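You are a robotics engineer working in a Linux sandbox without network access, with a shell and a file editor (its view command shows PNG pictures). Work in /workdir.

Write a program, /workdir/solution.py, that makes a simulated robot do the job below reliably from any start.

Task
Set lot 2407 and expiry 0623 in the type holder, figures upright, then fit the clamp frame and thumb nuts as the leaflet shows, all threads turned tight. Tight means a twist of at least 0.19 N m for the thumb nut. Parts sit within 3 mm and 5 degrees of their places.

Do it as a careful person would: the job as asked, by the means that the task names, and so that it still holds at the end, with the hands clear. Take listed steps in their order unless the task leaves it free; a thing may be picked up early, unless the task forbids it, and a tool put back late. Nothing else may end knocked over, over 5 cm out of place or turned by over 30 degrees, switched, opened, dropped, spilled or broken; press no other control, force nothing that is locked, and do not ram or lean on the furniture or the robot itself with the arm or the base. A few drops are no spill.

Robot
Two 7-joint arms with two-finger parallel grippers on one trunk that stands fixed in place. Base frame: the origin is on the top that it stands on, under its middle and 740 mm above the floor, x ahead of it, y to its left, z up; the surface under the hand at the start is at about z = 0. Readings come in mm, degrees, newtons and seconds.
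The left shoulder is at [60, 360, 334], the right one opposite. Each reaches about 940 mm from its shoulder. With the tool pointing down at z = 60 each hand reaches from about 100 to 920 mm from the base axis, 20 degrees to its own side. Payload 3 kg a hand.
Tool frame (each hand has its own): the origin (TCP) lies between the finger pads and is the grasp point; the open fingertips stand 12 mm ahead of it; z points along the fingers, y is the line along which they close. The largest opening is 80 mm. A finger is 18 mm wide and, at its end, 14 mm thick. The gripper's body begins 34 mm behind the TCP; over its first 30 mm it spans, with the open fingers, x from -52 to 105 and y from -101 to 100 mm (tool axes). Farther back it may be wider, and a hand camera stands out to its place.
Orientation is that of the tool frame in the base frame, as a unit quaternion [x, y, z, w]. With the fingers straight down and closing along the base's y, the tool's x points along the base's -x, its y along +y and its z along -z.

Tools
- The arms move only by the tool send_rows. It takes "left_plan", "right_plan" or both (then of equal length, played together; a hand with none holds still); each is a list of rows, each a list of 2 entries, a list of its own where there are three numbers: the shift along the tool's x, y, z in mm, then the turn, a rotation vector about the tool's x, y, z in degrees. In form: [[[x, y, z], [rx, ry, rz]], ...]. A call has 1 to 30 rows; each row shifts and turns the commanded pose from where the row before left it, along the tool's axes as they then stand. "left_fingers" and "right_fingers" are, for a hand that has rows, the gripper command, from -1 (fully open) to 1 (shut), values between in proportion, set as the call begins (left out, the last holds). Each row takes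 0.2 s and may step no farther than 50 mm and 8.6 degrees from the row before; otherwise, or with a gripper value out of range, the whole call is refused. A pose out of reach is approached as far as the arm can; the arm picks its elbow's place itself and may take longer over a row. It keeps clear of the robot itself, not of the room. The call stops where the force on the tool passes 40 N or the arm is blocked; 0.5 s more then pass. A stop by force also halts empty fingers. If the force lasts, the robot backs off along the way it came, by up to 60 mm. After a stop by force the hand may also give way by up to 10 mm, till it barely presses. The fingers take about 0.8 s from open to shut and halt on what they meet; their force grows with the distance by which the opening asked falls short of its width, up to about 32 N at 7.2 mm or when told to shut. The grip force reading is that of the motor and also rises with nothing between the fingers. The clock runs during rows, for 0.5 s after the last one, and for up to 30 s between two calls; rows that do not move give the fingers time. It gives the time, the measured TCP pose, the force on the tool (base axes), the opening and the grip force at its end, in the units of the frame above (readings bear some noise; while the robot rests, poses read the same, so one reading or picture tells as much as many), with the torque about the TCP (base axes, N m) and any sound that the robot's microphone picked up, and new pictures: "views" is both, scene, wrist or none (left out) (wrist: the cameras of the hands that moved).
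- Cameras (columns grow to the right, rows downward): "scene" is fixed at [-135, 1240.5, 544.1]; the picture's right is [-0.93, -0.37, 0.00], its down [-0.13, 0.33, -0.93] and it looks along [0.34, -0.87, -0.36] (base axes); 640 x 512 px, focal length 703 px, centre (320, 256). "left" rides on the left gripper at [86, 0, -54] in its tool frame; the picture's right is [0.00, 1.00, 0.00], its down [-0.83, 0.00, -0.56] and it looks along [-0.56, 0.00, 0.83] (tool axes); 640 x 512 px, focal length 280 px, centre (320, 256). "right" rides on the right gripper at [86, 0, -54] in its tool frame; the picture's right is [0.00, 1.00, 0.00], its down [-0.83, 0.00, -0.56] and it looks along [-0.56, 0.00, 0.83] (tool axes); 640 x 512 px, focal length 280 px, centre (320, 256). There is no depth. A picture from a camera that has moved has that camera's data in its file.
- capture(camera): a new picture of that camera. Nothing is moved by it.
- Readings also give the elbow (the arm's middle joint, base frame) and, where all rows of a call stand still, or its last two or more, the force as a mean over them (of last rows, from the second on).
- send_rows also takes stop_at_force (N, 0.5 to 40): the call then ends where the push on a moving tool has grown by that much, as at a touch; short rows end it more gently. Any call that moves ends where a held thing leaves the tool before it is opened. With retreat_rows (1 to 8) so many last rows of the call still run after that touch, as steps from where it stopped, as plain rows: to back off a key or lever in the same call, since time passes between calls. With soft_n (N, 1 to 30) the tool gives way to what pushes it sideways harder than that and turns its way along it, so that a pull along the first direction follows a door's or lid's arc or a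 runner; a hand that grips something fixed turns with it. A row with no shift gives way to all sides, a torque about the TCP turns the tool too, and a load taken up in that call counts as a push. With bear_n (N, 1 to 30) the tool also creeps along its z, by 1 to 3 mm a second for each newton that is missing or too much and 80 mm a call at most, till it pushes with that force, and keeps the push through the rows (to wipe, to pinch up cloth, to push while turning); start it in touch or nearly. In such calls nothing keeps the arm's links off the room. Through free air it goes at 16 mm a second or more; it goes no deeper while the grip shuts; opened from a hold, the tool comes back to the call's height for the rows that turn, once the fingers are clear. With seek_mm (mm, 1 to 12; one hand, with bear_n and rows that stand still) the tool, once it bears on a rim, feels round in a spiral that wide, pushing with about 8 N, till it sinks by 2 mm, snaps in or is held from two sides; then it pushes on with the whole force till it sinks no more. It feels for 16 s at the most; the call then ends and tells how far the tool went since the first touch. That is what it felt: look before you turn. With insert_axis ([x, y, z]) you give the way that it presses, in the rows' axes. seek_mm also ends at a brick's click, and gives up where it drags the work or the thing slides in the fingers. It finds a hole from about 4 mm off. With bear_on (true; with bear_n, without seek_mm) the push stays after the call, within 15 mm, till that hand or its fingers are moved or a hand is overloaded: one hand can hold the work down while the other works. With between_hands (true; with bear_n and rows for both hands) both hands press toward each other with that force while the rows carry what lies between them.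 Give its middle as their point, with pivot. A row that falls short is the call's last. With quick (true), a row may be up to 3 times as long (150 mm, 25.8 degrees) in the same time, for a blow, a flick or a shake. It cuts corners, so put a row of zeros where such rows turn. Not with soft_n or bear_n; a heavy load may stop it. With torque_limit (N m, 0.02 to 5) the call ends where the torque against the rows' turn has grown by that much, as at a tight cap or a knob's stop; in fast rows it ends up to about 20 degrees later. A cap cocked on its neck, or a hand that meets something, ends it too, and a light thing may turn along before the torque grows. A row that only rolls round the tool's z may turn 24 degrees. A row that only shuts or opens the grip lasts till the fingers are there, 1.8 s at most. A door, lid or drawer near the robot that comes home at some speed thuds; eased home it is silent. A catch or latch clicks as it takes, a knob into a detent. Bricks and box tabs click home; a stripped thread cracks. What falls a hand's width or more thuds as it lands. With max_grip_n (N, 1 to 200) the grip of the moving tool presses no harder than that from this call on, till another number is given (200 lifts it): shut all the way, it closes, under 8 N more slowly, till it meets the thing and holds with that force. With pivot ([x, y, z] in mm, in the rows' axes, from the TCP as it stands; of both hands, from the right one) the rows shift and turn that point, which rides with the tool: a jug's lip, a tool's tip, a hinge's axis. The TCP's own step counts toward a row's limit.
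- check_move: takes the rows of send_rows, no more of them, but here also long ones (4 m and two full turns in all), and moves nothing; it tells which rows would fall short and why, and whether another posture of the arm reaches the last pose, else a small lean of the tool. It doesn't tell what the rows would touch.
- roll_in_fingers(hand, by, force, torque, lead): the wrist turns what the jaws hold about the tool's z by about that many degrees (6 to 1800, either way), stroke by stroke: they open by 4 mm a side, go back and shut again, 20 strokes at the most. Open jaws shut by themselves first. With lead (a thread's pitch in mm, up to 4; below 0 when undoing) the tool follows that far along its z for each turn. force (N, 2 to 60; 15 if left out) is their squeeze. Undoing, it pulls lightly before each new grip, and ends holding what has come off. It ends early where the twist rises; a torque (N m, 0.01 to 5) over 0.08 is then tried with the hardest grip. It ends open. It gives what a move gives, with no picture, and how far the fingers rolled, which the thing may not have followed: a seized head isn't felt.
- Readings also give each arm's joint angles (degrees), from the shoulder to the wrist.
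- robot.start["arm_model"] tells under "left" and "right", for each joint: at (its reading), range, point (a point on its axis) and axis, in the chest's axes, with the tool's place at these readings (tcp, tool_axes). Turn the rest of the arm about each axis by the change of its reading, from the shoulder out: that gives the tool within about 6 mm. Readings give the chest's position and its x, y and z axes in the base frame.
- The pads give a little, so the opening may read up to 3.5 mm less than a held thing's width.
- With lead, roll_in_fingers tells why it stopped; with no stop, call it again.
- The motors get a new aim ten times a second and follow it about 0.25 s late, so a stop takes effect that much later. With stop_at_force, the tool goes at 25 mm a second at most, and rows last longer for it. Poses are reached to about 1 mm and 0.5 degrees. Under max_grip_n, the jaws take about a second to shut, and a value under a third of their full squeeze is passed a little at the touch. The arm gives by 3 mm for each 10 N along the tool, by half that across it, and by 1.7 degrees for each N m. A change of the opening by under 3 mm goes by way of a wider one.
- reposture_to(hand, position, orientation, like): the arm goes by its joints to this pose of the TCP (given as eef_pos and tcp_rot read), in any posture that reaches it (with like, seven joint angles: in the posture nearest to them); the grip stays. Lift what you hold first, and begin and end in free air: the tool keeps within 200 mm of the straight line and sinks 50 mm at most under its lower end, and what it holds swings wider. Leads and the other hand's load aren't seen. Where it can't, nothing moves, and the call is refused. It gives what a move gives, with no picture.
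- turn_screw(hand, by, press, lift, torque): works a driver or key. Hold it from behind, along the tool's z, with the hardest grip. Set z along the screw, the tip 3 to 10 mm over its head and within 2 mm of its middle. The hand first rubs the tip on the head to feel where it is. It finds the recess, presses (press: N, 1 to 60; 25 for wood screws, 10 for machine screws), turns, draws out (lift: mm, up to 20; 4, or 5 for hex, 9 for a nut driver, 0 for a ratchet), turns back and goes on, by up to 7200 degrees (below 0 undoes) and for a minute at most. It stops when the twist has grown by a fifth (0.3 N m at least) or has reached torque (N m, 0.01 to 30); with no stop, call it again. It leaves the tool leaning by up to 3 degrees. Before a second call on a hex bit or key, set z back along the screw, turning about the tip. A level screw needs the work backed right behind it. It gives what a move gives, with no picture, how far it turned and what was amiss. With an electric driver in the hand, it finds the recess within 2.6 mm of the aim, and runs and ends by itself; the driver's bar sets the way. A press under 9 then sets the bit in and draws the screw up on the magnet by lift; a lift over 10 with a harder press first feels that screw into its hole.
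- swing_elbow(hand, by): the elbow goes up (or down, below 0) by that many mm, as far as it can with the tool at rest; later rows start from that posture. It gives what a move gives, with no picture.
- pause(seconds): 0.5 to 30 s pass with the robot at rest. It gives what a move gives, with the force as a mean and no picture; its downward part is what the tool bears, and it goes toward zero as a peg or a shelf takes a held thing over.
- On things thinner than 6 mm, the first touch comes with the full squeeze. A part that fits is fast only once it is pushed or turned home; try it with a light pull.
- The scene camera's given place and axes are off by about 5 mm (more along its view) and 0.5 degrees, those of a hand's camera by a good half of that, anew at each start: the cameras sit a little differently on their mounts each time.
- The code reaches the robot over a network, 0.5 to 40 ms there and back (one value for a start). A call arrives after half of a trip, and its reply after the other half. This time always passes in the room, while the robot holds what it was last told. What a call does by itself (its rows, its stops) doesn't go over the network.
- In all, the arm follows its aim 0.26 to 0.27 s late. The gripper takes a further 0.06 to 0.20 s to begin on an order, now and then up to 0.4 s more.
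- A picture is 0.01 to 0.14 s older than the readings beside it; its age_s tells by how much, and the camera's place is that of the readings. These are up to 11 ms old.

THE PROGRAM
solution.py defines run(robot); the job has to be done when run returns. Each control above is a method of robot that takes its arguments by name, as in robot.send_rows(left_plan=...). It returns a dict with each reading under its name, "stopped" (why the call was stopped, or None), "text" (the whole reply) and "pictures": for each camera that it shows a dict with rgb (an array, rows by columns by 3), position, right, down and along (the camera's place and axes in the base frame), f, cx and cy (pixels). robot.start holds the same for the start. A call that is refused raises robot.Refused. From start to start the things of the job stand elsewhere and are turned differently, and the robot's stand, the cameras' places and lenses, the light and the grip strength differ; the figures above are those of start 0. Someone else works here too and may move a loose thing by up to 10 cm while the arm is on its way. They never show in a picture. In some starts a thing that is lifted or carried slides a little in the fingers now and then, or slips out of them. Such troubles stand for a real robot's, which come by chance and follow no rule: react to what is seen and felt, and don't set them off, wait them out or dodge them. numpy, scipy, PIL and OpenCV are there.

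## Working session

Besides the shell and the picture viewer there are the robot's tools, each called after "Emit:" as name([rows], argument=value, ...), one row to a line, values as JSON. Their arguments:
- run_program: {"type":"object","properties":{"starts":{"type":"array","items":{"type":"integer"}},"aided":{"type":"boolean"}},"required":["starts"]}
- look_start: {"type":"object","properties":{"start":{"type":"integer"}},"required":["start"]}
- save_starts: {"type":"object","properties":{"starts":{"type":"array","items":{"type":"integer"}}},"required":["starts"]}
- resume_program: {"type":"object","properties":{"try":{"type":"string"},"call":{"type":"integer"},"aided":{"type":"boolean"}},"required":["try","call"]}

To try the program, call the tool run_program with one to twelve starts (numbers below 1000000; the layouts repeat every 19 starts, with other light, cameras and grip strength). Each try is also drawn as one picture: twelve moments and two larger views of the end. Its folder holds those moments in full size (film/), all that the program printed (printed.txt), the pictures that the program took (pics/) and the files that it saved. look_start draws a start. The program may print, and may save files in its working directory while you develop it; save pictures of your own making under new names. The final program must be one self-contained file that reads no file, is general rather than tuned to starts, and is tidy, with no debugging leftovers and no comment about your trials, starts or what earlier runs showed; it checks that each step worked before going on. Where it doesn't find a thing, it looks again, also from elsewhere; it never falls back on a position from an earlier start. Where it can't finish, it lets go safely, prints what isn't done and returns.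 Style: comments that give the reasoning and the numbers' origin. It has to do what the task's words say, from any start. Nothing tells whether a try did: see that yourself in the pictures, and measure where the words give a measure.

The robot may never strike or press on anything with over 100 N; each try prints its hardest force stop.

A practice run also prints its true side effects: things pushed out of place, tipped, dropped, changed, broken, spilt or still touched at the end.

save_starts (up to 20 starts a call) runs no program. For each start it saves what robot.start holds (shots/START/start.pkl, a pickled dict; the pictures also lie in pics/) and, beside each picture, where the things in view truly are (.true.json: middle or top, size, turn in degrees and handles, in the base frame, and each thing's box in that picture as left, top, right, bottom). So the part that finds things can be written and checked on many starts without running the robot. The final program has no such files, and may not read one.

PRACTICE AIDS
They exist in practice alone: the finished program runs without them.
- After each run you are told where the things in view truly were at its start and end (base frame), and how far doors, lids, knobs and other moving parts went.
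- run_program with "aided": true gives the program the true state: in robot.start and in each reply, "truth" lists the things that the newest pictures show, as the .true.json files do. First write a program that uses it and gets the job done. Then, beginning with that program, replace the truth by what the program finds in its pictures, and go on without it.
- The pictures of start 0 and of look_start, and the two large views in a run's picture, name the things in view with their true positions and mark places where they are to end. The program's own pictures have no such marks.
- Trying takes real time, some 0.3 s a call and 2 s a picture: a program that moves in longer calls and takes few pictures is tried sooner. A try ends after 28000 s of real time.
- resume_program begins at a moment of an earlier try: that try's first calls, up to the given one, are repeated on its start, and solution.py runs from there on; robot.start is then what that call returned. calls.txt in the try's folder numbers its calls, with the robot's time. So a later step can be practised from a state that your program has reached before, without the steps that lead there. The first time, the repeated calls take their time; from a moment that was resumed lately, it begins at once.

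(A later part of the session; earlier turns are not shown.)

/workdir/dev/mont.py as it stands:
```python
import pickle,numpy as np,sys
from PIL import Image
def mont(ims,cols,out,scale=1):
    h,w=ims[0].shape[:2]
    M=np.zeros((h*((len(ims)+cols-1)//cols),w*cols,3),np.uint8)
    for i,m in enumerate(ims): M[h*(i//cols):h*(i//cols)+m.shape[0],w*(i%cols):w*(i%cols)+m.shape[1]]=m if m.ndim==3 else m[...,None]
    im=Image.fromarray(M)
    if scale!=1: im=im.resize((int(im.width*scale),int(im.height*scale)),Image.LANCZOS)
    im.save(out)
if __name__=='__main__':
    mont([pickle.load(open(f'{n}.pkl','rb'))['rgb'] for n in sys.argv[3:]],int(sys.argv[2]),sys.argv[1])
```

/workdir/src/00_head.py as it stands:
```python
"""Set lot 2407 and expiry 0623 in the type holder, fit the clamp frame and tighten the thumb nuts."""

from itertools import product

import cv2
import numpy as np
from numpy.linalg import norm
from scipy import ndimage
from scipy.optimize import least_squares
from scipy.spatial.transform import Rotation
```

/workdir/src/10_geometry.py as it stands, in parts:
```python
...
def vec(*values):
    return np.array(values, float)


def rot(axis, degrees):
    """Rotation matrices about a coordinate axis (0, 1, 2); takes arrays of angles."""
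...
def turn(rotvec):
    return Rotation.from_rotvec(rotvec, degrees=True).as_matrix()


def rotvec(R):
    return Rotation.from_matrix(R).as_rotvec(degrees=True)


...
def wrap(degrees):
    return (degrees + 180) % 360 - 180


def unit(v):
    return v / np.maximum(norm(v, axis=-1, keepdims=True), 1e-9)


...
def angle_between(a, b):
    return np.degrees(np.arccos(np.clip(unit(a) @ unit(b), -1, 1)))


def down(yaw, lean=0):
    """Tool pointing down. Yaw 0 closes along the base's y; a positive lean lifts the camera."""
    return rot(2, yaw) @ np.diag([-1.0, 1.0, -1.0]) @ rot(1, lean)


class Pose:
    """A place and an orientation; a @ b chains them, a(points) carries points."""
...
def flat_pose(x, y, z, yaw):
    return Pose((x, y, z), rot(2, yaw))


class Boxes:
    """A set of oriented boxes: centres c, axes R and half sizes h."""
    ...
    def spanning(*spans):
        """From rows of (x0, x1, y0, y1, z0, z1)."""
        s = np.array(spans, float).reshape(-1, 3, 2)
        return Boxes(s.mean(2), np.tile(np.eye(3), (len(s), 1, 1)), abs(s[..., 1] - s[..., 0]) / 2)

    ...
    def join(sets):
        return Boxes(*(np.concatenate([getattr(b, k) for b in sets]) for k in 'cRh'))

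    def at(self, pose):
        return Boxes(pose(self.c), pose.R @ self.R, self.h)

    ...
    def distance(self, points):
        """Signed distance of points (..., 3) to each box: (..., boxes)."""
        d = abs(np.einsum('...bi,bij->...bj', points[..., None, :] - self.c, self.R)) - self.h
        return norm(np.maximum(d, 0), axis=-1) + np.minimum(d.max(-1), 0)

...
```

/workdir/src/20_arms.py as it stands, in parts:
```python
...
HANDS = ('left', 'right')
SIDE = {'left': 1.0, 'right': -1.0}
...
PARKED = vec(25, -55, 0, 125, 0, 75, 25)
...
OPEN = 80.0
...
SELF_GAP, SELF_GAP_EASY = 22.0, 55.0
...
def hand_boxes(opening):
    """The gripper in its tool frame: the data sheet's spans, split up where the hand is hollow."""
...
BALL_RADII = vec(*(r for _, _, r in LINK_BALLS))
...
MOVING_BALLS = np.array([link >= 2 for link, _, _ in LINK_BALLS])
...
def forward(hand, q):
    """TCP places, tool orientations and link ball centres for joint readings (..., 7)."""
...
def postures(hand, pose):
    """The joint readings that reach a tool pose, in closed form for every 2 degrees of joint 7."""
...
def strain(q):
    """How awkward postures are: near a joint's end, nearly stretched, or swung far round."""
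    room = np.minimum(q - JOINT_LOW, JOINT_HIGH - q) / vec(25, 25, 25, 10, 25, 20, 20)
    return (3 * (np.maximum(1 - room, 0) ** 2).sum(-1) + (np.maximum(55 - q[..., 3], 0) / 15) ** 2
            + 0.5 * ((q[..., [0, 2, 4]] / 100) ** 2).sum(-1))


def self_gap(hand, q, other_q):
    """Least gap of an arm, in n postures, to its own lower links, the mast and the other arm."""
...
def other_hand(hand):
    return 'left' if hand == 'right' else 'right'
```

```bash
cd /workdir; df -h . | tail -1; cat > src/30_view.py <<'E'
# ---------------------------------------------------------------------------
# Pictures from the hand cameras.
# ---------------------------------------------------------------------------

# The data sheet's camera mount; its axes are the picture's right, down and viewing direction.
NOMINAL_MOUNT = Pose((86, 0, -54), rot(1, -34.2) @ rot(2, 90))


class View:
    """One picture. Its camera rides on the tool pose by `mounts`, so a later calibration counts."""

    def __init__(self, picture, hand, tool, opening, mounts):
        self.rgb, self.f = picture['rgb'], picture['f']
        self.centre = vec(picture['cx'], picture['cy']) - 0.5  # to pixel indices
        self.hand, self.tool, self.opening, self.mounts = hand, tool, opening, mounts
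        self.layers = {}

    @property
    def camera(self):
        return self.tool @ self.mounts[self.hand]

    def project(self, points, camera=None):
        camera = camera or self.camera
        local = (np.asarray(points, float) - camera.p) @ camera.R
        return self.centre + self.f * local[..., :2] / np.maximum(local[..., 2:], 1.0)

    def rays(self, pixels):
        xy = (np.asarray(pixels, float) - self.centre) / self.f
        return unit(np.concatenate([xy, np.ones_like(xy[..., :1])], -1)) @ self.camera.R.T

    def on_level(self, pixels, z):
        """Where the sight lines of pixels meet the level z."""
        d, eye = self.rays(pixels), self.camera.p
        return eye + d * (z - eye[2]) / np.minimum(d[..., 2:], -1e-3)

    def layer(self, name):
        """'free' (not hidden by the gripper), 'grey', or how 'brass' or 'blue' each pixel is."""
        if not self.layers:
            free = np.zeros(self.rgb.shape[:2], np.uint8)
            free[4:-32, 4:-4] = 1  # the palm shows along the lower edge
            fingers = hand_boxes(self.opening).at(self.tool).corners().reshape(-1, 8, 3)[-6:]
            hidden = np.zeros_like(free)
            for corners in fingers:
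                cv2.fillConvexPoly(hidden, cv2.convexHull(self.project(corners).astype(np.int32)), 1)
            free[cv2.dilate(hidden, np.ones((5, 5))) > 0] = 0
            # Most of any picture is grey table or steel, which gives the colour cast and exposure.
            rgb = cv2.GaussianBlur(self.rgb.astype(np.float32), (0, 0), 0.7) + 1
            some = rgb[::4, ::4][free[::4, ::4] > 0]
            rgb /= np.median(some / some.mean(1, keepdims=True), 0) * np.median(some.mean(1))
            r, b = rgb[..., 0], rgb[..., 2]
            warmth = (r - b) / (r + b + 0.15)
            self.layers = {'free': free, 'grey': rgb.mean(2), 'brass': warmth}
        return -self.layers['brass'] if name == 'blue' else self.layers[name]

    def sample(self, name, pixels):
        """A layer's values at pixel positions (..., 2); zero off the picture."""
        return ndimage.map_coordinates(self.layer(name), [pixels[..., 1], pixels[..., 0]],
                                       order=0 if name == 'free' else 1)

    def shows(self, points, pixels=None):
        pixels = self.project(points) if pixels is None else pixels
        return self.sample('free', pixels.reshape(-1, 2)).reshape(pixels.shape[:-1]) > 0


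E
cat > src/60_rig.py <<'E'
# ---------------------------------------------------------------------------
# Moving the arms. One arm works at a time while the other is parked.
# ---------------------------------------------------------------------------

STILL = [[0, 0, 0], [0, 0, 0]]
TRAVEL_GAP = 18.0  # kept between a travelling hand or its load and the things on the table


class Trouble(Exception):
    """A step did not work; the caller looks again and tries anew."""


class Rig:
    def __init__(self, robot, room):
        self.robot, self.reading = robot, robot.start
        self.room = room  # returns the boxes of everything on the table
        self.mounts = {hand: NOMINAL_MOUNT for hand in HANDS}
        self.active = None
        self.load = None  # boxes of what the active hand holds, in its tool frame

    # Readings

    def pose(self, hand):
        return Pose(self.reading[f'{hand}_eef_pos'], Rotation.from_quat(self.reading[f'{hand}_tcp_rot']).as_matrix())

    def joints(self, hand):
        return np.array(self.reading[f'{hand}_joint angles'], float)

    def opening(self, hand):
        return float(self.reading[f'{hand}_finger_gap'])

    def call(self, control, **arguments):
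        """Runs a control; returns why it was stopped, or None."""
        try:
            self.reading = getattr(self.robot, control)(**arguments)
        except self.robot.Refused as refusal:
            raise Trouble(f'{control} was refused: {refusal}') from None
        return self.reading['stopped']

    # Straight moves

    def send(self, hand, rows, opening=None, **options):
        if opening is not None:
            options[f'{hand}_fingers'] = float(np.clip(1 - 2 * opening / OPEN, -1, 1))
        return self.call('send_rows', **{f'{hand}_plan': rows}, **options)

    @staticmethod
    def rows(start, goal, step, turn_step=6.0):
        """Equal rows that take the tool straight from start to goal."""
        shift, spin = goal.p - start.p, rotvec(start.R.T @ goal.R)
        n = max(1, int(np.ceil(max(norm(shift) / step, norm(spin) / turn_step))))
        return [[(shift @ start.R @ turn(spin * i / n) / n).tolist(), (spin / n).tolist()] for i in range(n)]

    def line(self, hand, goal, step=20.0, **options):
        """Moves straight to goal by `step` a row; returns why it was stopped, or None."""
        rows = self.rows(self.pose(hand), goal, step)
        for i in range(0, len(rows), 30):
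            stopped = self.send(hand, rows[i:i + 30], **options)
            if stopped:
                return stopped
        return None

    def passable(self, hand, goals):
        """Whether the robot says it can follow straight lines through these poses."""
        poses = [self.pose(hand)] + goals
        rows = [self.rows(a, b, 4000, 360)[0] for a, b in zip(poses, poses[1:])]
        return 'fall short' not in self.robot.check_move(**{f'{hand}_plan': rows})['text']

    def set_fingers(self, hand, opening, **options):
        # Still rows give the fingers their 0.8 s for the full stroke and up to 0.4 s to begin.
        rows = 3 + int(abs(opening - self.opening(hand)) / 20)
        return self.send(hand, [STILL] * rows, opening, **options)

    def photograph(self, hand):
        """A picture with the arm at rest, so that it belongs to the pose read beside it."""
        self.send(hand, [STILL] * 2, views='wrist')
        return View(self.reading['pictures'][hand], hand, self.pose(hand), self.opening(hand), self.mounts)

    # Choosing postures

    def outline(self, opening):
        """The gripper with whatever it holds."""
        return Boxes.join([hand_boxes(opening)] + ([self.load] if self.load else []))

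    @staticmethod
    def link_gap(hand, q, room):
        balls = forward(hand, q)[2][:, MOVING_BALLS]
        return (room.distance(balls).min(-1) - BALL_RADII[MOVING_BALLS]).min(1)

    def posture_for(self, hand, poses, near=None):
        """(cost, joints) of the best posture at the first pose that leads on through the others."""
        room, onward, q = self.room(), None, None
        for pose in reversed(poses):
            later, q = q, postures(hand, pose)
            if not len(q):
                return None
            q = q[np.argsort(strain(q))[:90]]
            gap = self_gap(hand, q, PARKED)
            cost = strain(q) + 3 * (np.maximum(SELF_GAP_EASY - gap, 0) / (SELF_GAP_EASY - SELF_GAP)) ** 2
            if onward is not None:
                change = abs(q[:, None] - later).max(-1)
                cost = cost + np.where(change < 35, onward + (change / 25) ** 2, np.inf).min(1)
            keep = (gap > SELF_GAP) & (self.link_gap(hand, q, room) > 3) & np.isfinite(cost)
            if not keep.any():
                return None
            q, onward = q[keep], cost[keep]
        cost = onward / len(poses)
        if near is not None:
            cost = cost + abs(q - near) @ vec(1, 1, 1, 1, 1, 1, 0.4) / 500
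        return cost.min(), q[cost.argmin()]

    def effort(self, hand, poses):
        """Like posture_for, but counting the way there from where the arms are now."""
        found = self.posture_for(hand, poses, self.joints(hand) if hand == self.active else PARKED)
        return found and (found[0] + 0.4 * (hand != self.active), found[1])

    # Travelling by the joints

    def sweep_is_clear(self, hand, q0, q1, room):
        t = np.linspace(0, 1, 3 + int(abs(q1 - q0).max() / 5))[:, None]
        q = q0 + t * (q1 - q0)
        p, R, _ = forward(hand, q)
        along = unit(p[-1] - p[0])
        nearest = p[0] + np.clip((p - p[0]) @ along, 0, norm(p[-1] - p[0]))[:, None] * along
        # reposture_to takes a way of its own once the tool strays 200 mm or sinks 50 mm.
        if norm(p - nearest, axis=1).max() > 160 or p[:, 2].min() < min(p[0, 2], p[-1, 2]) - 35:
            return False
        for gaps, wanted in ((self.outline(self.opening(hand)).gap(p, R, room), TRAVEL_GAP),
                             (self.link_gap(hand, q, room), TRAVEL_GAP),
                             (self_gap(hand, q, self.joints(other_hand(hand))), 40.0)):
            if gaps.min() < min(wanted, gaps[0] - 1, gaps[-1] - 1):
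                return False
        return True

    def route(self, hand, q0, q1, room, depth=3):
        """Postures that lead from q0 to q1, by way of the open air over the table's middle."""
        if self.sweep_is_clear(hand, q0, q1, room):
            return [q1]
        middle = (q0 + q1) / 2
        p, R, _ = forward(hand, middle)
        hub = vec(340, 130 * SIDE[hand], 340)
        for share in (0.2, 0.5, 1.0)[:3 * (depth > 0)]:
            via = Pose(p + share * (hub - p), R)
            q = postures(hand, via)
            if not len(q) or self.outline(self.opening(hand)).gap(via.p[None], R[None], room)[0] < TRAVEL_GAP:
                continue
            q = q[np.argsort(norm(q - middle, axis=1) + 20 * strain(q))[:25]]
            q = q[self_gap(hand, q, self.joints(other_hand(hand))) > 42]
            first = len(q) and self.route(hand, q0, q[0], room, depth - 1)
            second = first and self.route(hand, q[0], q1, room, depth - 1)
            if second:
                return first + second
        return None

    def travel(self, hand, goal, parking=False):
        """Takes an arm to a posture, after parking the other arm."""
        if self.active not in (None, hand):
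            self.travel(self.active, PARKED, parking=True)
        self.active = hand
        way = self.route(hand, self.joints(hand), goal, self.room())
        if not way:
            raise Trouble('no clear way for the arm')
        for q in way:
            p, R, _ = forward(hand, q)
            stopped = self.call('reposture_to', hand=hand, position=p.tolist(),
                                orientation=Rotation.from_matrix(R).as_quat().tolist(), like=q.tolist())
            if stopped:
                raise Trouble(stopped)
        if parking:
            self.active = None

    def withdraw(self):
        """From the start poses, which may be just over the leaflet: up and back, then park."""
        for hand in HANDS:
            start = self.pose(hand)
            self.line(hand, Pose((start.p[0] - 40, start.p[1], max(start.p[2], 340) + 60), start.R), 40)
        for hand in HANDS:
            self.travel(hand, PARKED, parking=True)

    # Looking

    def look(self, target, distance, wish, hands=HANDS, opening=OPEN):
        """Photographs a point from the reachable camera pose that best suits wish(yaw, lean, sight).

        wish gives a cost, or None to rule the pose out. Returns None where there is no such pose.
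        """
        room, options = self.room(), []
        for yaw, lean in product(range(-180, 180, 15), (-20, -10, 0, 10, 20, 34, 45)):
            camera = Pose((0, 0, 0), down(yaw, lean)) @ NOMINAL_MOUNT
            sight = camera.R[:, 2]
            cost = wish(yaw, lean, sight)
            if cost is not None:
                options.append((cost, Pose(target - distance * sight - camera.p, down(yaw, lean))))
        options.sort(key=lambda option: option[0])
        gaps = hand_boxes(opening).gap(np.array([o.p for _, o in options]), np.array([o.R for _, o in options]), room)
        found = []
        for (cost, pose), gap in zip(options, gaps):
            if len(found) >= 8 or found and cost > min(f[0] for f in found):
                break
            if gap > TRAVEL_GAP:
                efforts = [(self.effort(hand, [pose]), hand) for hand in hands]
                found += [(cost + e[0], hand, e[1]) for e, hand in efforts if e]
        for _, hand, q in sorted(found, key=lambda f: f[0])[:4]:
            try:
                self.travel(hand, q)
                if abs(self.opening(hand) - opening) > 3:
                    self.set_fingers(hand, opening)
                return self.photograph(hand)
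            except Trouble:
                continue
        return None


def facing(yaw_wanted, lean_wanted):
    """A wish for Rig.look: this way of holding the hand, or the nearest that can be had."""
    return lambda yaw, lean, sight: abs(wrap(yaw - yaw_wanted)) / 25 + abs(lean - lean_wanted) / 12


E
cat > dev/gather.py <<'E'
import pickle, time
def run(robot):
    T={}; boxes={'table':Boxes.spanning((-200,800,-800,800,-50,0)),'low':Boxes.spanning((60,560,-520,520,0,36)),
      'leaflet':Boxes.spanning((0,200,-600,600,0,300)).at(Pose((430,0,0),rot(1,27)))}
    rig=Rig(robot,lambda:Boxes.join(list(boxes.values())))
    call=rig.call
    def logged(control,**a):
        t=time.time(); r=call(control,**a)
        if control=='reposture_to':
            h=a['hand']; print('rep',h,np.round(a['like']),'dq',abs(rig.joints(h)-a['like']).max().round(1),'t',rig.reading['t'],round(time.time()-t,1))
        if r: print('STOP',r)
        return r
    rig.call=logged
    views=[]
    def keep(v,tag):
        if v is None: print('NOVIEW',tag); return
        tr=rig.reading['truth']
        for t in tr: T[(t['name'],round(t['centre'][0]/8),round(t['centre'][1]/8))]=t
        views.append(dict(tag=tag,png=cv2.imencode('.png',v.rgb)[1],hand=v.hand,p=v.tool.p,R=v.tool.R,opening=v.opening,truth=tr))
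    t0=time.time()
    rig.withdraw()
    for hand in HANDS:
        s=SIDE[hand]
        for x,y,lean in ((480,380,15),(480,110,15),(225,70,34),(260,330,34)):
            keep(rig.look(vec(x,s*y,0),285,facing(0,lean),(hand,)),'survey')
    things=list(T.values())
    b=[t for t in things if t['name']=='type board'][0]; l=[t for t in things if t['name']=='code leaflet'][0]
    H=flat_pose(*b['centre'][:2],0,b['yaw']+90)@Pose((-105,-275,0))
    boxes['leaflet']=Boxes.spanning((0,150,-210,210,0,300)).at(flat_pose(*l['centre'][:2],0,l['yaw']+90)@Pose((-97,0,0),rot(1,27)))
    del boxes['low']; boxes['holder']=Boxes.spanning((-18,18,-133,133,0,50)).at(H)
    for i,t in enumerate(things):
        if t['name']!='code leaflet': boxes[i]=Boxes(np.zeros((1,3)),np.eye(3)[None],np.array([t['size']])/2).at(flat_pose(*t['centre'],t['yaw']))
    for hand in HANDS[::-1]:
        s=SIDE[hand]
        for yaw,lean in ((0,20),(-90*s,0),(180,10)):
            keep(rig.look(H((0,0,32)),160,facing(yaw,lean),(hand,)),'cal')
    for t in sorted(things,key=lambda t:-t['centre'][1]):
        if ('figure' in t['name'] and not any(k in t['name'] for k in('one','five','eight'))) or 'nut' in t['name'] or 'one' in t['name']:
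            c=vec(*t['centre'])
            v=rig.look(c,135,lambda y,l,s:abs(l-15)/15); keep(v,'close')
            if v is None: continue
            s0=v.camera.R[:,2]
            keep(rig.look(c,135,lambda y,l,s:max(0,50-angle_between(s,s0))/10+abs(l+5)/20),'close')
        if 'clamp' in t['name']:
            keep(rig.look(vec(*t['centre']),200,facing(0,20)),'frame')
    print('time',time.time()-t0,time.process_time())
    pickle.dump(views,open('views.pkl','wb'))
E
cat src/00_head.py src/10_geometry.py src/20_arms.py src/30_view.py src/60_rig.py dev/gather.py > solution.py; python3 -c "
import solution as s; print(s.NOMINAL_MOUNT.R.T)"
```

```text
/dev/vda        252G  1.5G   80G   2% /
[[ 5.06440789e-17  1.00000000e+00  3.44176805e-17]
 [-8.27080574e-01  6.12323400e-17 -5.62083378e-01]
 [-5.62083378e-01  0.00000000e+00  8.27080574e-01]]
```

Emit:
run_program(starts=[0], aided=true)

```text
start 0: the program crashed; ended at 4 s after 4 calls; force stops 0; side effects: none; picture: runs/007_start0/film.png
truly, at the start (base frame, mm): figure two type middle [386.0, 184.0, 14.0], turned -125.0 degrees; figure four type middle [227.0, 213.0, 22.0], turned -2.0 degrees; figure zero type middle [400.0, 280.0, 14.0], turned -17.0 degrees; figure seven type middle [170.0, 505.0, 14.0], turned 48.0 degrees; figure zero type middle [223.0, 257.0, 22.0], turned 46.0 degrees; figure six type middle [365.0, 111.0, 14.0], turned -60.0 degrees; figure two type middle [329.0, 43.0, 14.0], turned 81.0 degrees; figure three type middle [453.0, 389.0, 14.0], turned 172.0 degrees; blue clamp frame middle [445.0, -112.0, 18.0], turned -100.0 degrees; thumb nut middle [269.0, -35.0, 9.0], turned -95.0 degrees; code leaflet middle [588.0, 257.0, 133.0], turned -90.0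 degrees; figure one type middle [390.0, 441.0, 22.0], turned -90.0 degrees; figure eight type middle [340.0, 345.0, 22.0], turned -90.0 degrees; figure five type middle [340.0, 441.0, 22.0], turned -90.0 degrees; type board middle [365.0, 425.0, 7.0], turned -90.0 degrees; frame rest middle [445.0, -112.0, 7.0], turned -100.0 degrees
truly, at the end (base frame, mm): figure two type middle [386.0, 184.0, 14.0], turned -125.0 degrees; figure four type middle [227.0, 213.0, 22.0], turned -2.0 degrees; figure zero type middle [400.0, 280.0, 14.0], turned -17.0 degrees; figure seven type middle [170.0, 505.0, 14.0], turned 48.0 degrees; figure zero type middle [223.0, 257.0, 22.0], turned 46.0 degrees; figure six type middle [365.0, 111.0, 14.0], turned -60.0 degrees; figure two type middle [329.0, 43.0, 14.0], turned 81.0 degrees; figure three type middle [453.0, 389.0, 14.0], turned 172.0 degrees; blue clamp frame middle [445.0, -112.0, 18.0], turned -100.0 degrees; thumb nut middle [269.0, -35.0, 9.0], turned -95.0 degrees; frame rest middle [445.0, -112.0, 7.0], turned -100.0 degrees; code leaflet middle [588.0, 257.0, 133.0], turned -90.0 degrees
rep left [ 25. -55.   0. 125.   0.  75.  25.] dq 1.3 t 3.8 0.9
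Traceback (most recent call last):
  File "solution.py", line 589, in run
    rig.withdraw()
    ~~~~~~~~~~~~^^
  File "solution.py", line 528, in withdraw
    self.travel(hand, PARKED, parking=True)
    ~~~~~~~~~~~^^^^^^^^^^^^^^^^^^^^^^^^^^^^
  File "solution.py", line 515, in travel
    stopped = self.call('reposture_to', hand=hand, position=p.tolist(),
  File "solution.py", line 576, in logged
    t=time.time(); r=call(control,**a)
                     ~~~~^^^^^^^^^^^^^
  File "solution.py", line 387, in call
    raise Trouble(f'{control} was refused: {refusal}') from None
<run_path>.Trouble: reposture_to was refused: it found no way there; nothing moved
```

```bash
cd /workdir/runs/007_start0; cut -c1-120 printed.txt | head -50
```

```text
rep left [ 25. -55.   0. 125.   0.  75.  25.] dq 1.3 t 3.8 0.9
Traceback (most recent call last):
  File "solution.py", line 589, in run
    rig.withdraw()
    ~~~~~~~~~~~~^^
  File "solution.py", line 528, in withdraw
    self.travel(hand, PARKED, parking=True)
    ~~~~~~~~~~~^^^^^^^^^^^^^^^^^^^^^^^^^^^^
  File "solution.py", line 515, in travel
    stopped = self.call('reposture_to', hand=hand, position=p.tolist(),
  File "solution.py", line 576, in logged
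    t=time.time(); r=call(control,**a)
                     ~~~~^^^^^^^^^^^^^
  File "solution.py", line 387, in call
    raise Trouble(f'{control} was refused: {refusal}') from None
<run_path>.Trouble: reposture_to was refused: it found no way there; nothing moved
```

```bash
cd /workdir; cat > dev/probe.py <<'E'
def run(robot):
    rig=Rig(robot,lambda:Boxes.spanning((-200,800,-800,800,-50,0)))
    def rep(h,q):
        q=np.array(q,float); q0=rig.joints(h); p,R,_=forward(h,q)
        qs=q0+np.linspace(0,1,20)[:,None]*(q-q0); g=self_gap(h,qs,rig.joints(other_hand(h)))
        try: rig.call('reposture_to',hand=h,position=p.tolist(),orientation=Rotation.from_matrix(R).as_quat().tolist(),like=q.tolist()); r=rig.joints(h)
        except Trouble as e: r=str(e)[26:]
        print('#',h,q0.round(),'->',q,p.round(),g.min().round(),r); return not isinstance(r,str)
    for hand in HANDS:
        start = rig.pose(hand)
        rig.line(hand, Pose((start.p[0] - 40, start.p[1], max(start.p[2], 340) + 60), start.R), 40)
    rep('left',PARKED)
    q0=rig.joints('right')
    for f in (1,.9,.75,.5,.25):
        if rep('right',(q0+f*(PARKED-q0)).round()): break
    rep('right',PARKED)
    rep('right',[0,-55,0,125,0,75,0])
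    rep('right',PARKED)
    rep('right',[30,0,10,140,0,40,40])
    rep('right',[0,-55,0,125,0,75,0])
    rep('right',[30,0,10,140,0,40,-150])
    rep('right',PARKED)
    rep('right',[59,45,20,100,-20,40,-87])
    rep('right',[0,-55,0,125,0,75,0])
    rep('right',PARKED)
E
cat src/00_head.py src/10_geometry.py src/20_arms.py src/30_view.py src/60_rig.py dev/probe.py > solution.py
```

```text
(no output)
```

Emit:
run_program(starts=[0], aided=true)

```text
start 0: the program ran to its end; ended at 24 s after 15 calls; force stops 0; side effects: none; picture: runs/008_start0/film.png
truly, at the start (base frame, mm): figure two type middle [386.0, 184.0, 14.0], turned -125.0 degrees; figure four type middle [227.0, 213.0, 22.0], turned -2.0 degrees; figure zero type middle [400.0, 280.0, 14.0], turned -17.0 degrees; figure seven type middle [170.0, 505.0, 14.0], turned 48.0 degrees; figure zero type middle [223.0, 257.0, 22.0], turned 46.0 degrees; figure six type middle [365.0, 111.0, 14.0], turned -60.0 degrees; figure two type middle [329.0, 43.0, 14.0], turned 81.0 degrees; figure three type middle [453.0, 389.0, 14.0], turned 172.0 degrees; blue clamp frame middle [445.0, -112.0, 18.0], turned -100.0 degrees; thumb nut middle [269.0, -35.0, 9.0], turned -95.0 degrees; code leaflet middle [588.0, 257.0, 133.0], turned -90.0 degrees; figure one type middle [390.0, 441.0, 22.0], turned -90.0 degrees; figure eight type middle [340.0, 345.0, 22.0], turned -90.0 degrees; figure five type middle [340.0, 441.0, 22.0], turned -90.0 degrees; type board middle [365.0, 425.0, 7.0], turned -90.0 degrees; frame rest middle [445.0, -112.0, 7.0], turned -100.0 degrees
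truly, at the end (base frame, mm): figure two type middle [386.0, 184.0, 14.0], turned -125.0 degrees; figure four type middle [227.0, 213.0, 22.0], turned -2.0 degrees; figure zero type middle [400.0, 280.0, 14.0], turned -17.0 degrees; figure seven type middle [170.0, 505.0, 14.0], turned 48.0 degrees; figure zero type middle [223.0, 257.0, 22.0], turned 46.0 degrees; figure six type middle [365.0, 111.0, 14.0], turned -60.0 degrees; figure two type middle [329.0, 43.0, 14.0], turned 81.0 degrees; figure three type middle [453.0, 389.0, 14.0], turned 172.0 degrees; blue clamp frame middle [445.0, -112.0, 18.0], turned -100.0 degrees; thumb nut middle [269.0, -35.0, 9.0], turned -95.0 degrees
# left [ -5. -36.   0. 143.   0.  73.  -4.] -> [ 25. -55.   0. 125.   0.  75.  25.] [343. 228. 673.] 151.0 [ 23.8 -55.    0.4 124.9   1.1  75.   24.1]
# right [ 28.  -1.   6. 109.   0.  72.  35.] -> [ 25. -55.   0. 125.   0.  75.  25.] [ 343. -228.  673.] 135.0 it found no way there; nothing moved
# right [ 28.  -1.   6. 109.   0.  72.  35.] -> [ 25. -50.   1. 123.   0.  75.  26.] [ 363. -210.  663.] 134.0 [ 25.4 -50.    0.8 123.   -0.2  75.   25.9]
# right [ 25. -50.   1. 123.  -0.  75.  26.] -> [ 25. -55.   0. 125.   0.  75.  25.] [ 343. -228.  673.] 169.0 [ 25.2 -54.9  -0.2 124.9  -0.2  75.1  25. ]
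# right [ 25. -55.  -0. 125.  -0.  75.  25.] -> [  0. -55.   0. 125.   0.  75.   0.] [ 372. -360.  673.] 169.0 [ 1.000e-01 -5.490e+01 -1.000e-01  1.249e+02 -1.000e-01  7.510e+01
 -3.000e-01]
# right [  0. -55.  -0. 125.  -0.  75.  -0.] -> [ 25. -55.   0. 125.   0.  75.  25.] [ 343. -228.  673.] 169.0 [ 23.7 -55.    0.6 125.1   0.8  74.9  24.4]
# right [ 24. -55.   1. 125.   1.  75.  24.] -> [ 30.   0.  10. 140.   0.  40.  40.] [428. -51. 202.] 154.0 [ 28.8   0.   11.2 140.   -0.4  39.9  40.5]
# right [ 29.   0.  11. 140.  -0.  40.  40.] -> [  0. -55.   0. 125.   0.  75.   0.] [ 372. -360.  673.] 154.0 it found no way there; nothing moved
# right [ 29.   0.  11. 140.  -0.  40.  40.] -> [  30.    0.   10.  140.    0.   40. -150.] [428. -51. 202.] 154.0 [ 2.750e+01  1.000e-01  1.260e+01  1.399e+02 -1.000e-01  4.010e+01
 -1.499e+02]
# right [  28.    0.   13.  140.   -0.   40. -150.] -> [ 25. -55.   0. 125.   0.  75.  25.] [ 343. -228.  673.] 154.0 it found no way there; nothing moved
# right [  28.    0.   13.  140.   -0.   40. -150.] -> [ 59.  45.  20. 100. -20.  40. -87.] [199. 279.  44.] 20.0 [ 59.6  45.   19.4  99.7 -19.3  40.4 -87.6]
# right [ 60.  45.  19. 100. -19.  40. -88.] -> [  0. -55.   0. 125.   0.  75.   0.] [ 372. -360.  673.] 20.0 [  0.3 -55.1  -0.2 125.    0.   75.    0.3]
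# right [  0. -55.  -0. 125.   0.  75.   0.] -> [ 25. -55.   0. 125.   0.  75.  25.] [ 343. -228.  673.] 169.0 [ 23.9 -55.    0.5 125.    0.9  75.   24.4]
```

```bash
cd /workdir; python3 - <<'E'
s=open('src/60_rig.py').read()
old=s[s.index("        for q in way:\n"):s.index("    def withdraw")]
new='''        for q in way:
            self.hop(hand, q)
        if parking:
            self.active = None

    def hop(self, hand, q, splits=3):
        """One sweep of the joints; where the robot finds no way for it, the same sweep in halves."""
        p, R, _ = forward(hand, q)
        try:
            stopped = self.call('reposture_to', hand=hand, position=p.tolist(),
                                orientation=Rotation.from_matrix(R).as_quat().tolist(), like=q.tolist())
        except Trouble:
            if not splits:
                raise
            self.hop(hand, (self.joints(hand) + q) / 2, splits - 1)
            return self.hop(hand, q, splits - 1)
        if stopped:
            raise Trouble(stopped)

'''
open('src/60_rig.py','w').write(s.replace(old,new))
s=open('dev/gather.py').read()
s=s.replace("        t=time.time(); r=call(control,**a)\n","        t=time.time()\n        try: r=call(control,**a)\n        except Trouble as e: print('REFUSED',rig.joints(a['hand']).round(),np.round(a['like']),e); raise\n")
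s=s.replace("    print('time'","    print('\\n'*3,' '*1500,'time'")
open('dev/gather.py','w').write(s)
E
cat src/00_head.py src/10_geometry.py src/20_arms.py src/30_view.py src/60_rig.py dev/gather.py > solution.py
```

```text
(no output)
```

Emit:
run_program(starts=[0], aided=true)

```text
start 0: the program ran to its end; ended at 206 s after 120 calls; force stops 0; side effects: none; picture: runs/009_start0/film.png
truly, at the start (base frame, mm): figure two type middle [386.0, 184.0, 14.0], turned -125.0 degrees; figure four type middle [227.0, 213.0, 22.0], turned -2.0 degrees; figure zero type middle [400.0, 280.0, 14.0], turned -17.0 degrees; figure seven type middle [170.0, 505.0, 14.0], turned 48.0 degrees; figure zero type middle [223.0, 257.0, 22.0], turned 46.0 degrees; figure six type middle [365.0, 111.0, 14.0], turned -60.0 degrees; figure two type middle [329.0, 43.0, 14.0], turned 81.0 degrees; figure three type middle [453.0, 389.0, 14.0], turned 172.0 degrees; blue clamp frame middle [445.0, -112.0, 18.0], turned -100.0 degrees; thumb nut middle [269.0, -35.0, 9.0], turned -95.0 degrees; code leaflet middle [588.0, 257.0, 133.0], turned -90.0 degrees; figure one type middle [390.0, 441.0, 22.0], turned -90.0 degrees; figure eight type middle [340.0, 345.0, 22.0], turned -90.0 degrees; figure five type middle [340.0, 441.0, 22.0], turned -90.0 degrees; type board middle [365.0, 425.0, 7.0], turned -90.0 degrees; frame rest middle [445.0, -112.0, 7.0], turned -100.0 degrees
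truly, at the end (base frame, mm): figure two type middle [386.0, 184.0, 14.0], turned -125.0 degrees; figure four type middle [227.0, 213.0, 22.0], turned -2.0 degrees; figure zero type middle [400.0, 280.0, 14.0], turned -17.0 degrees; figure seven type middle [170.0, 505.0, 14.0], turned 48.0 degrees; figure zero type middle [223.0, 257.0, 22.0], turned 46.0 degrees; figure six type middle [437.0, 92.0, 14.0], turned -60.0 degrees; figure two type middle [329.0, 43.0, 14.0], turned 81.0 degrees; figure three type middle [453.0, 389.0, 14.0], turned 172.0 degrees; blue clamp frame middle [445.0, -112.0, 18.0], turned -100.0 degrees; thumb nut middle [269.0, -35.0, 9.0], turned -95.0 degrees; frame rest middle [445.0, -112.0, 7.0], turned -100.0 degrees; magnifying glass middle [635.0, -350.0, 9.0], turned -70.0 degrees; code leaflet middle [588.0, 257.0, 133.0], turned -90.0 degrees
5.  25.] dq 1.3 t 164.5 1.2
rep left [ 25.   8.   4. 159.  -3.  13. -29.] dq 1.9 t 167.8 2.2
rep left [ 33.  10.   2. 157. -51.  10. -79.] dq 1.2 t 170.8 1.6
rep left [ 29.  11.   9. 155.  -6.  15.  -1.] dq 1.1 t 174.5 1.4
rep left [ 34.  17.  14. 142.  -7.  32.   9.] dq 0.5 t 176.7 0.7
rep left [ 26.   3.  22. 151.  -2.  31. -55.] dq 3.0 t 180.2 1.6
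rep left [ 39.  -3.   8. 154.  -0.  31. -87.] dq 1.5 t 181.7 0.9
rep left [  32.   12.   16.  153.  -13.   16. -105.] dq 1.5 t 182.8 1.0
rep left [ 35.   4.  20. 151. -10.  29. -79.] dq 1.3 t 185.3 1.2
rep left [ 46.  20.  18. 139. -29.  31. -31.] dq 0.7 t 187.2 1.4
rep left [  37.    7.   23.  146.  -16.   36. -121.] dq 2.0 t 191.2 2.3
rep left [  37.   19.   24.  140.  -23.   33. -189.] dq 3.0 t 193.5 1.7
rep left [ 46.  24.  26. 136. -44.  29. -55.] dq 0.3 t 198.5 2.4
rep left [ 42.  24.  25. 136. -25.  24.  43.] dq 0.5 t 202.7 2.0
rep left [ 24.  36.  25. 100.  -0.  61.  47.] dq 0.7 t 205.5 1.7



                                                                                                                                                                                                                                                                                                                                                                                                                                                                                                                                                                                                                                                                                                                                                                                                                                                                                                                                                                                                                                                                                                                                                                                                                                                                                                                                                                                                                                                                                                                                                              time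 148.10586619377136 8.452806439
```

```bash
cd /workdir/runs/009_start0; grep -v "^rep" printed.txt | tr -s ' ' | cut -c1-170 | head -30; grep -c "^rep" printed.txt; grep "^rep" printed.txt | sed 's/.*dq//' | awk '{printf "%s/%s ",$1,$4}'
cd /workdir/dev; cat > dv.py <<'E'
import pickle,glob,sys,os
exec(''.join(open(f).read() for f in sorted(glob.glob('/workdir/src/*.py'))))
from mont import mont
np.set_printoptions(suppress=True,precision=2,linewidth=200)
def load(run):
    d=glob.glob(f'/workdir/runs/{run:03d}_*')[0]; mounts={h:NOMINAL_MOUNT for h in HANDS}; out=[]
    for r in pickle.load(open(d+'/views.pkl','rb')):
        v=View(dict(rgb=cv2.imdecode(r['png'],1),f=280.,cx=320.,cy=256.),r['hand'],Pose(r['p'],r['R']),r['opening'],mounts); v.tag=r['tag']; v.truth=r.get('truth'); out.append(v)
    return out
E
python3 -c "
from dv import *
V=load(9); mont([v.rgb*(.5+.5*v.layer('free')[...,None]) for v in V[:8]],4,'../pics/a.png',.7)"
```

```text
REFUSED [ 28. -1. 6. 109. 0. 72. 35.] [ 25. -55. 0. 125. 0. 75. 25.] reposture_to was refused: it found no way there; nothing moved
REFUSED [ 26. -28. 4. 117. 0. 73. 30.] [ 25. -55. 0. 125. 0. 75. 25.] reposture_to was refused: it found no way there; nothing moved
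REFUSED [ 4. -18. 1. 159. 3. 73. 3.] [ 25. -55. 0. 125. 0. 75. 25.] reposture_to was refused: it found no way there; nothing moved
REFUSED [ 31. -21. 16. 134. -19. 52. -27.] [ 25. -55. 0. 125. 0. 75. 25.] reposture_to was refused: it found no way there; nothing moved
REFUSED [ 52. 22. 20. 124. -20. 36. -3.] [ 62. 37. 16. 107. -31. 38. 99.] reposture_to was refused: it found no way there; nothing moved
REFUSED [ 58. 29. 17. 116. -26. 37. 48.] [ 62. 37. 16. 107. -31. 38. 99.] reposture_to was refused: it found no way there; nothing moved
REFUSED [ 60. 33. 16. 112. -28. 38. 73.] [ 62. 37. 16. 107. -31. 38. 99.] reposture_to was refused: it found no way there; nothing moved
REFUSED [ 62. 34. 15. 109. -29. 38. 86.] [ 62. 37. 16. 107. -31. 38. 99.] reposture_to was refused: it found no way there; nothing moved
REFUSED [ 32. -17. 10. 129. -14. 50. -36.] [ 25. -55. 0. 125. 0. 75. 25.] reposture_to was refused: it found no way there; nothing moved



 time 148.10586619377136 8.452806439
72
1.3/0.9 0.6/0.9 0.2/0.6 1.0/0.6 0.7/1.2 5.2/0.9 0.4/0.7 0.4/0.9 0.4/0.6 1.2/0.6 0.4/0.8 5.3/0.7 0.3/0.6 0.5/1.1 0.6/1.0 0.2/1.1 1.3/1.0 1.0/0.8 0.6/0.6 1.3/0.7 1.1/1.3 0.5/0.7 1.1/1.5 7.1/1.5 4.3/1.6 3.7/1.5 2.0/1.7 3.1/0.8 1.8/1.4 3.2/0.8 1.7/1.3 7.5/1.5 4.0/1.3 2.0/1.1 0.9/0.9 0.6/0.9 1.2/0.9 4.7/1.0 1.2/1.4 0.4/1.5 1.3/0.6 8.9/0.7 1.4/1.1 0.2/1.6 0.6/1.3 0.6/0.9 0.6/0.6 1.2/0.6 0.9/1.5 0.4/0.7 0.8/0.9 0.2/1.0 1.2/1.4 2.0/3.1 1.6/3.0 0.6/1.2 0.9/0.8 1.3/1.2 1.9/2.2 1.2/1.6 1.1/1.4 0.5/0.7 3.0/1.6 1.5/0.9 1.5/1.0 1.3/1.2 0.7/1.4 2.0/2.3 3.0/1.7 0.3/2.4 0.5/2.0 0.7/1.7 
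```

View /workdir/pics/a.png

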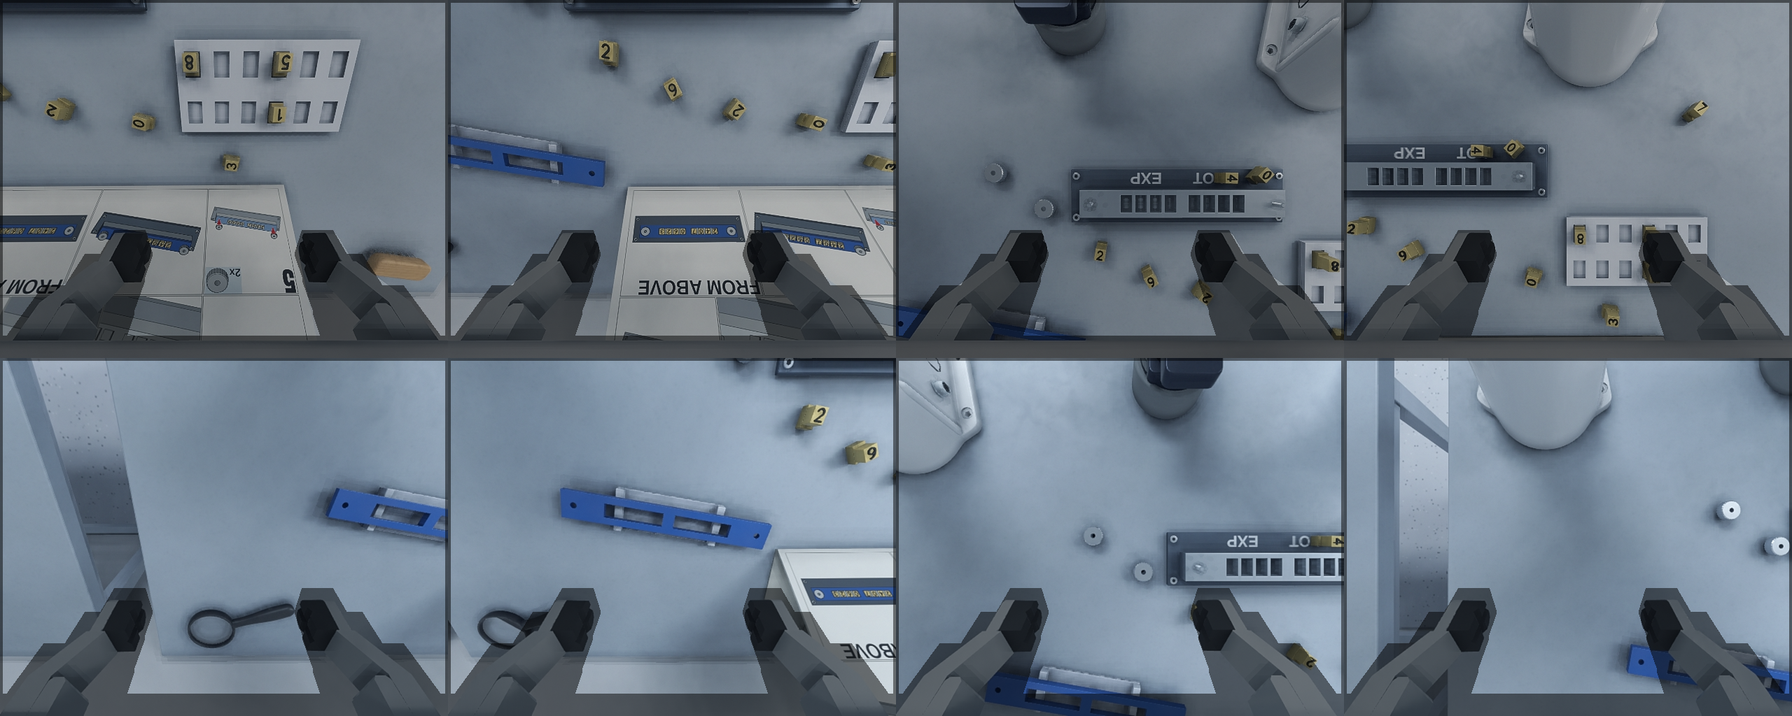

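```bash
cd /workdir; python3 - <<'E'
s=open('src/60_rig.py').read()
old=s[s.index("    def hop("):s.index("    def withdraw")]
new='''    def hop(self, hand, q):
        """One sweep of the joints. A refused sweep is halved, till a straight line is much the same."""
        p, R, _ = forward(hand, q)
        try:
            stopped = self.call('reposture_to', hand=hand, position=p.tolist(),
                                orientation=Rotation.from_matrix(R).as_quat().tolist(), like=q.tolist())
        except Trouble:
            if (abs(q - self.joints(hand)) / vec(1, 1, 1, 1, 1, 1, 3)).max() > 20:
                self.hop(hand, (self.joints(hand) + q) / 2)
                return self.hop(hand, q)
            if not self.passable(hand, [Pose(p, R)]):
                raise
            stopped = self.line(hand, Pose(p, R), 30)
        if stopped:
            raise Trouble(stopped)

'''
open('src/60_rig.py','w').write(s.replace(old,new))
s=open('dev/gather.py').read()
s=s.replace("def run(robot):\n","def run(robot):\n    import sys; sys.stdout=open('log.txt','w',buffering=1)\n").replace("'\\n'*3,' '*1500,","")
open('dev/gather.py','w').write(s)
E
cat src/00_head.py src/10_geometry.py src/20_arms.py src/30_view.py src/60_rig.py dev/gather.py > solution.py
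```

```text
(no output)
```

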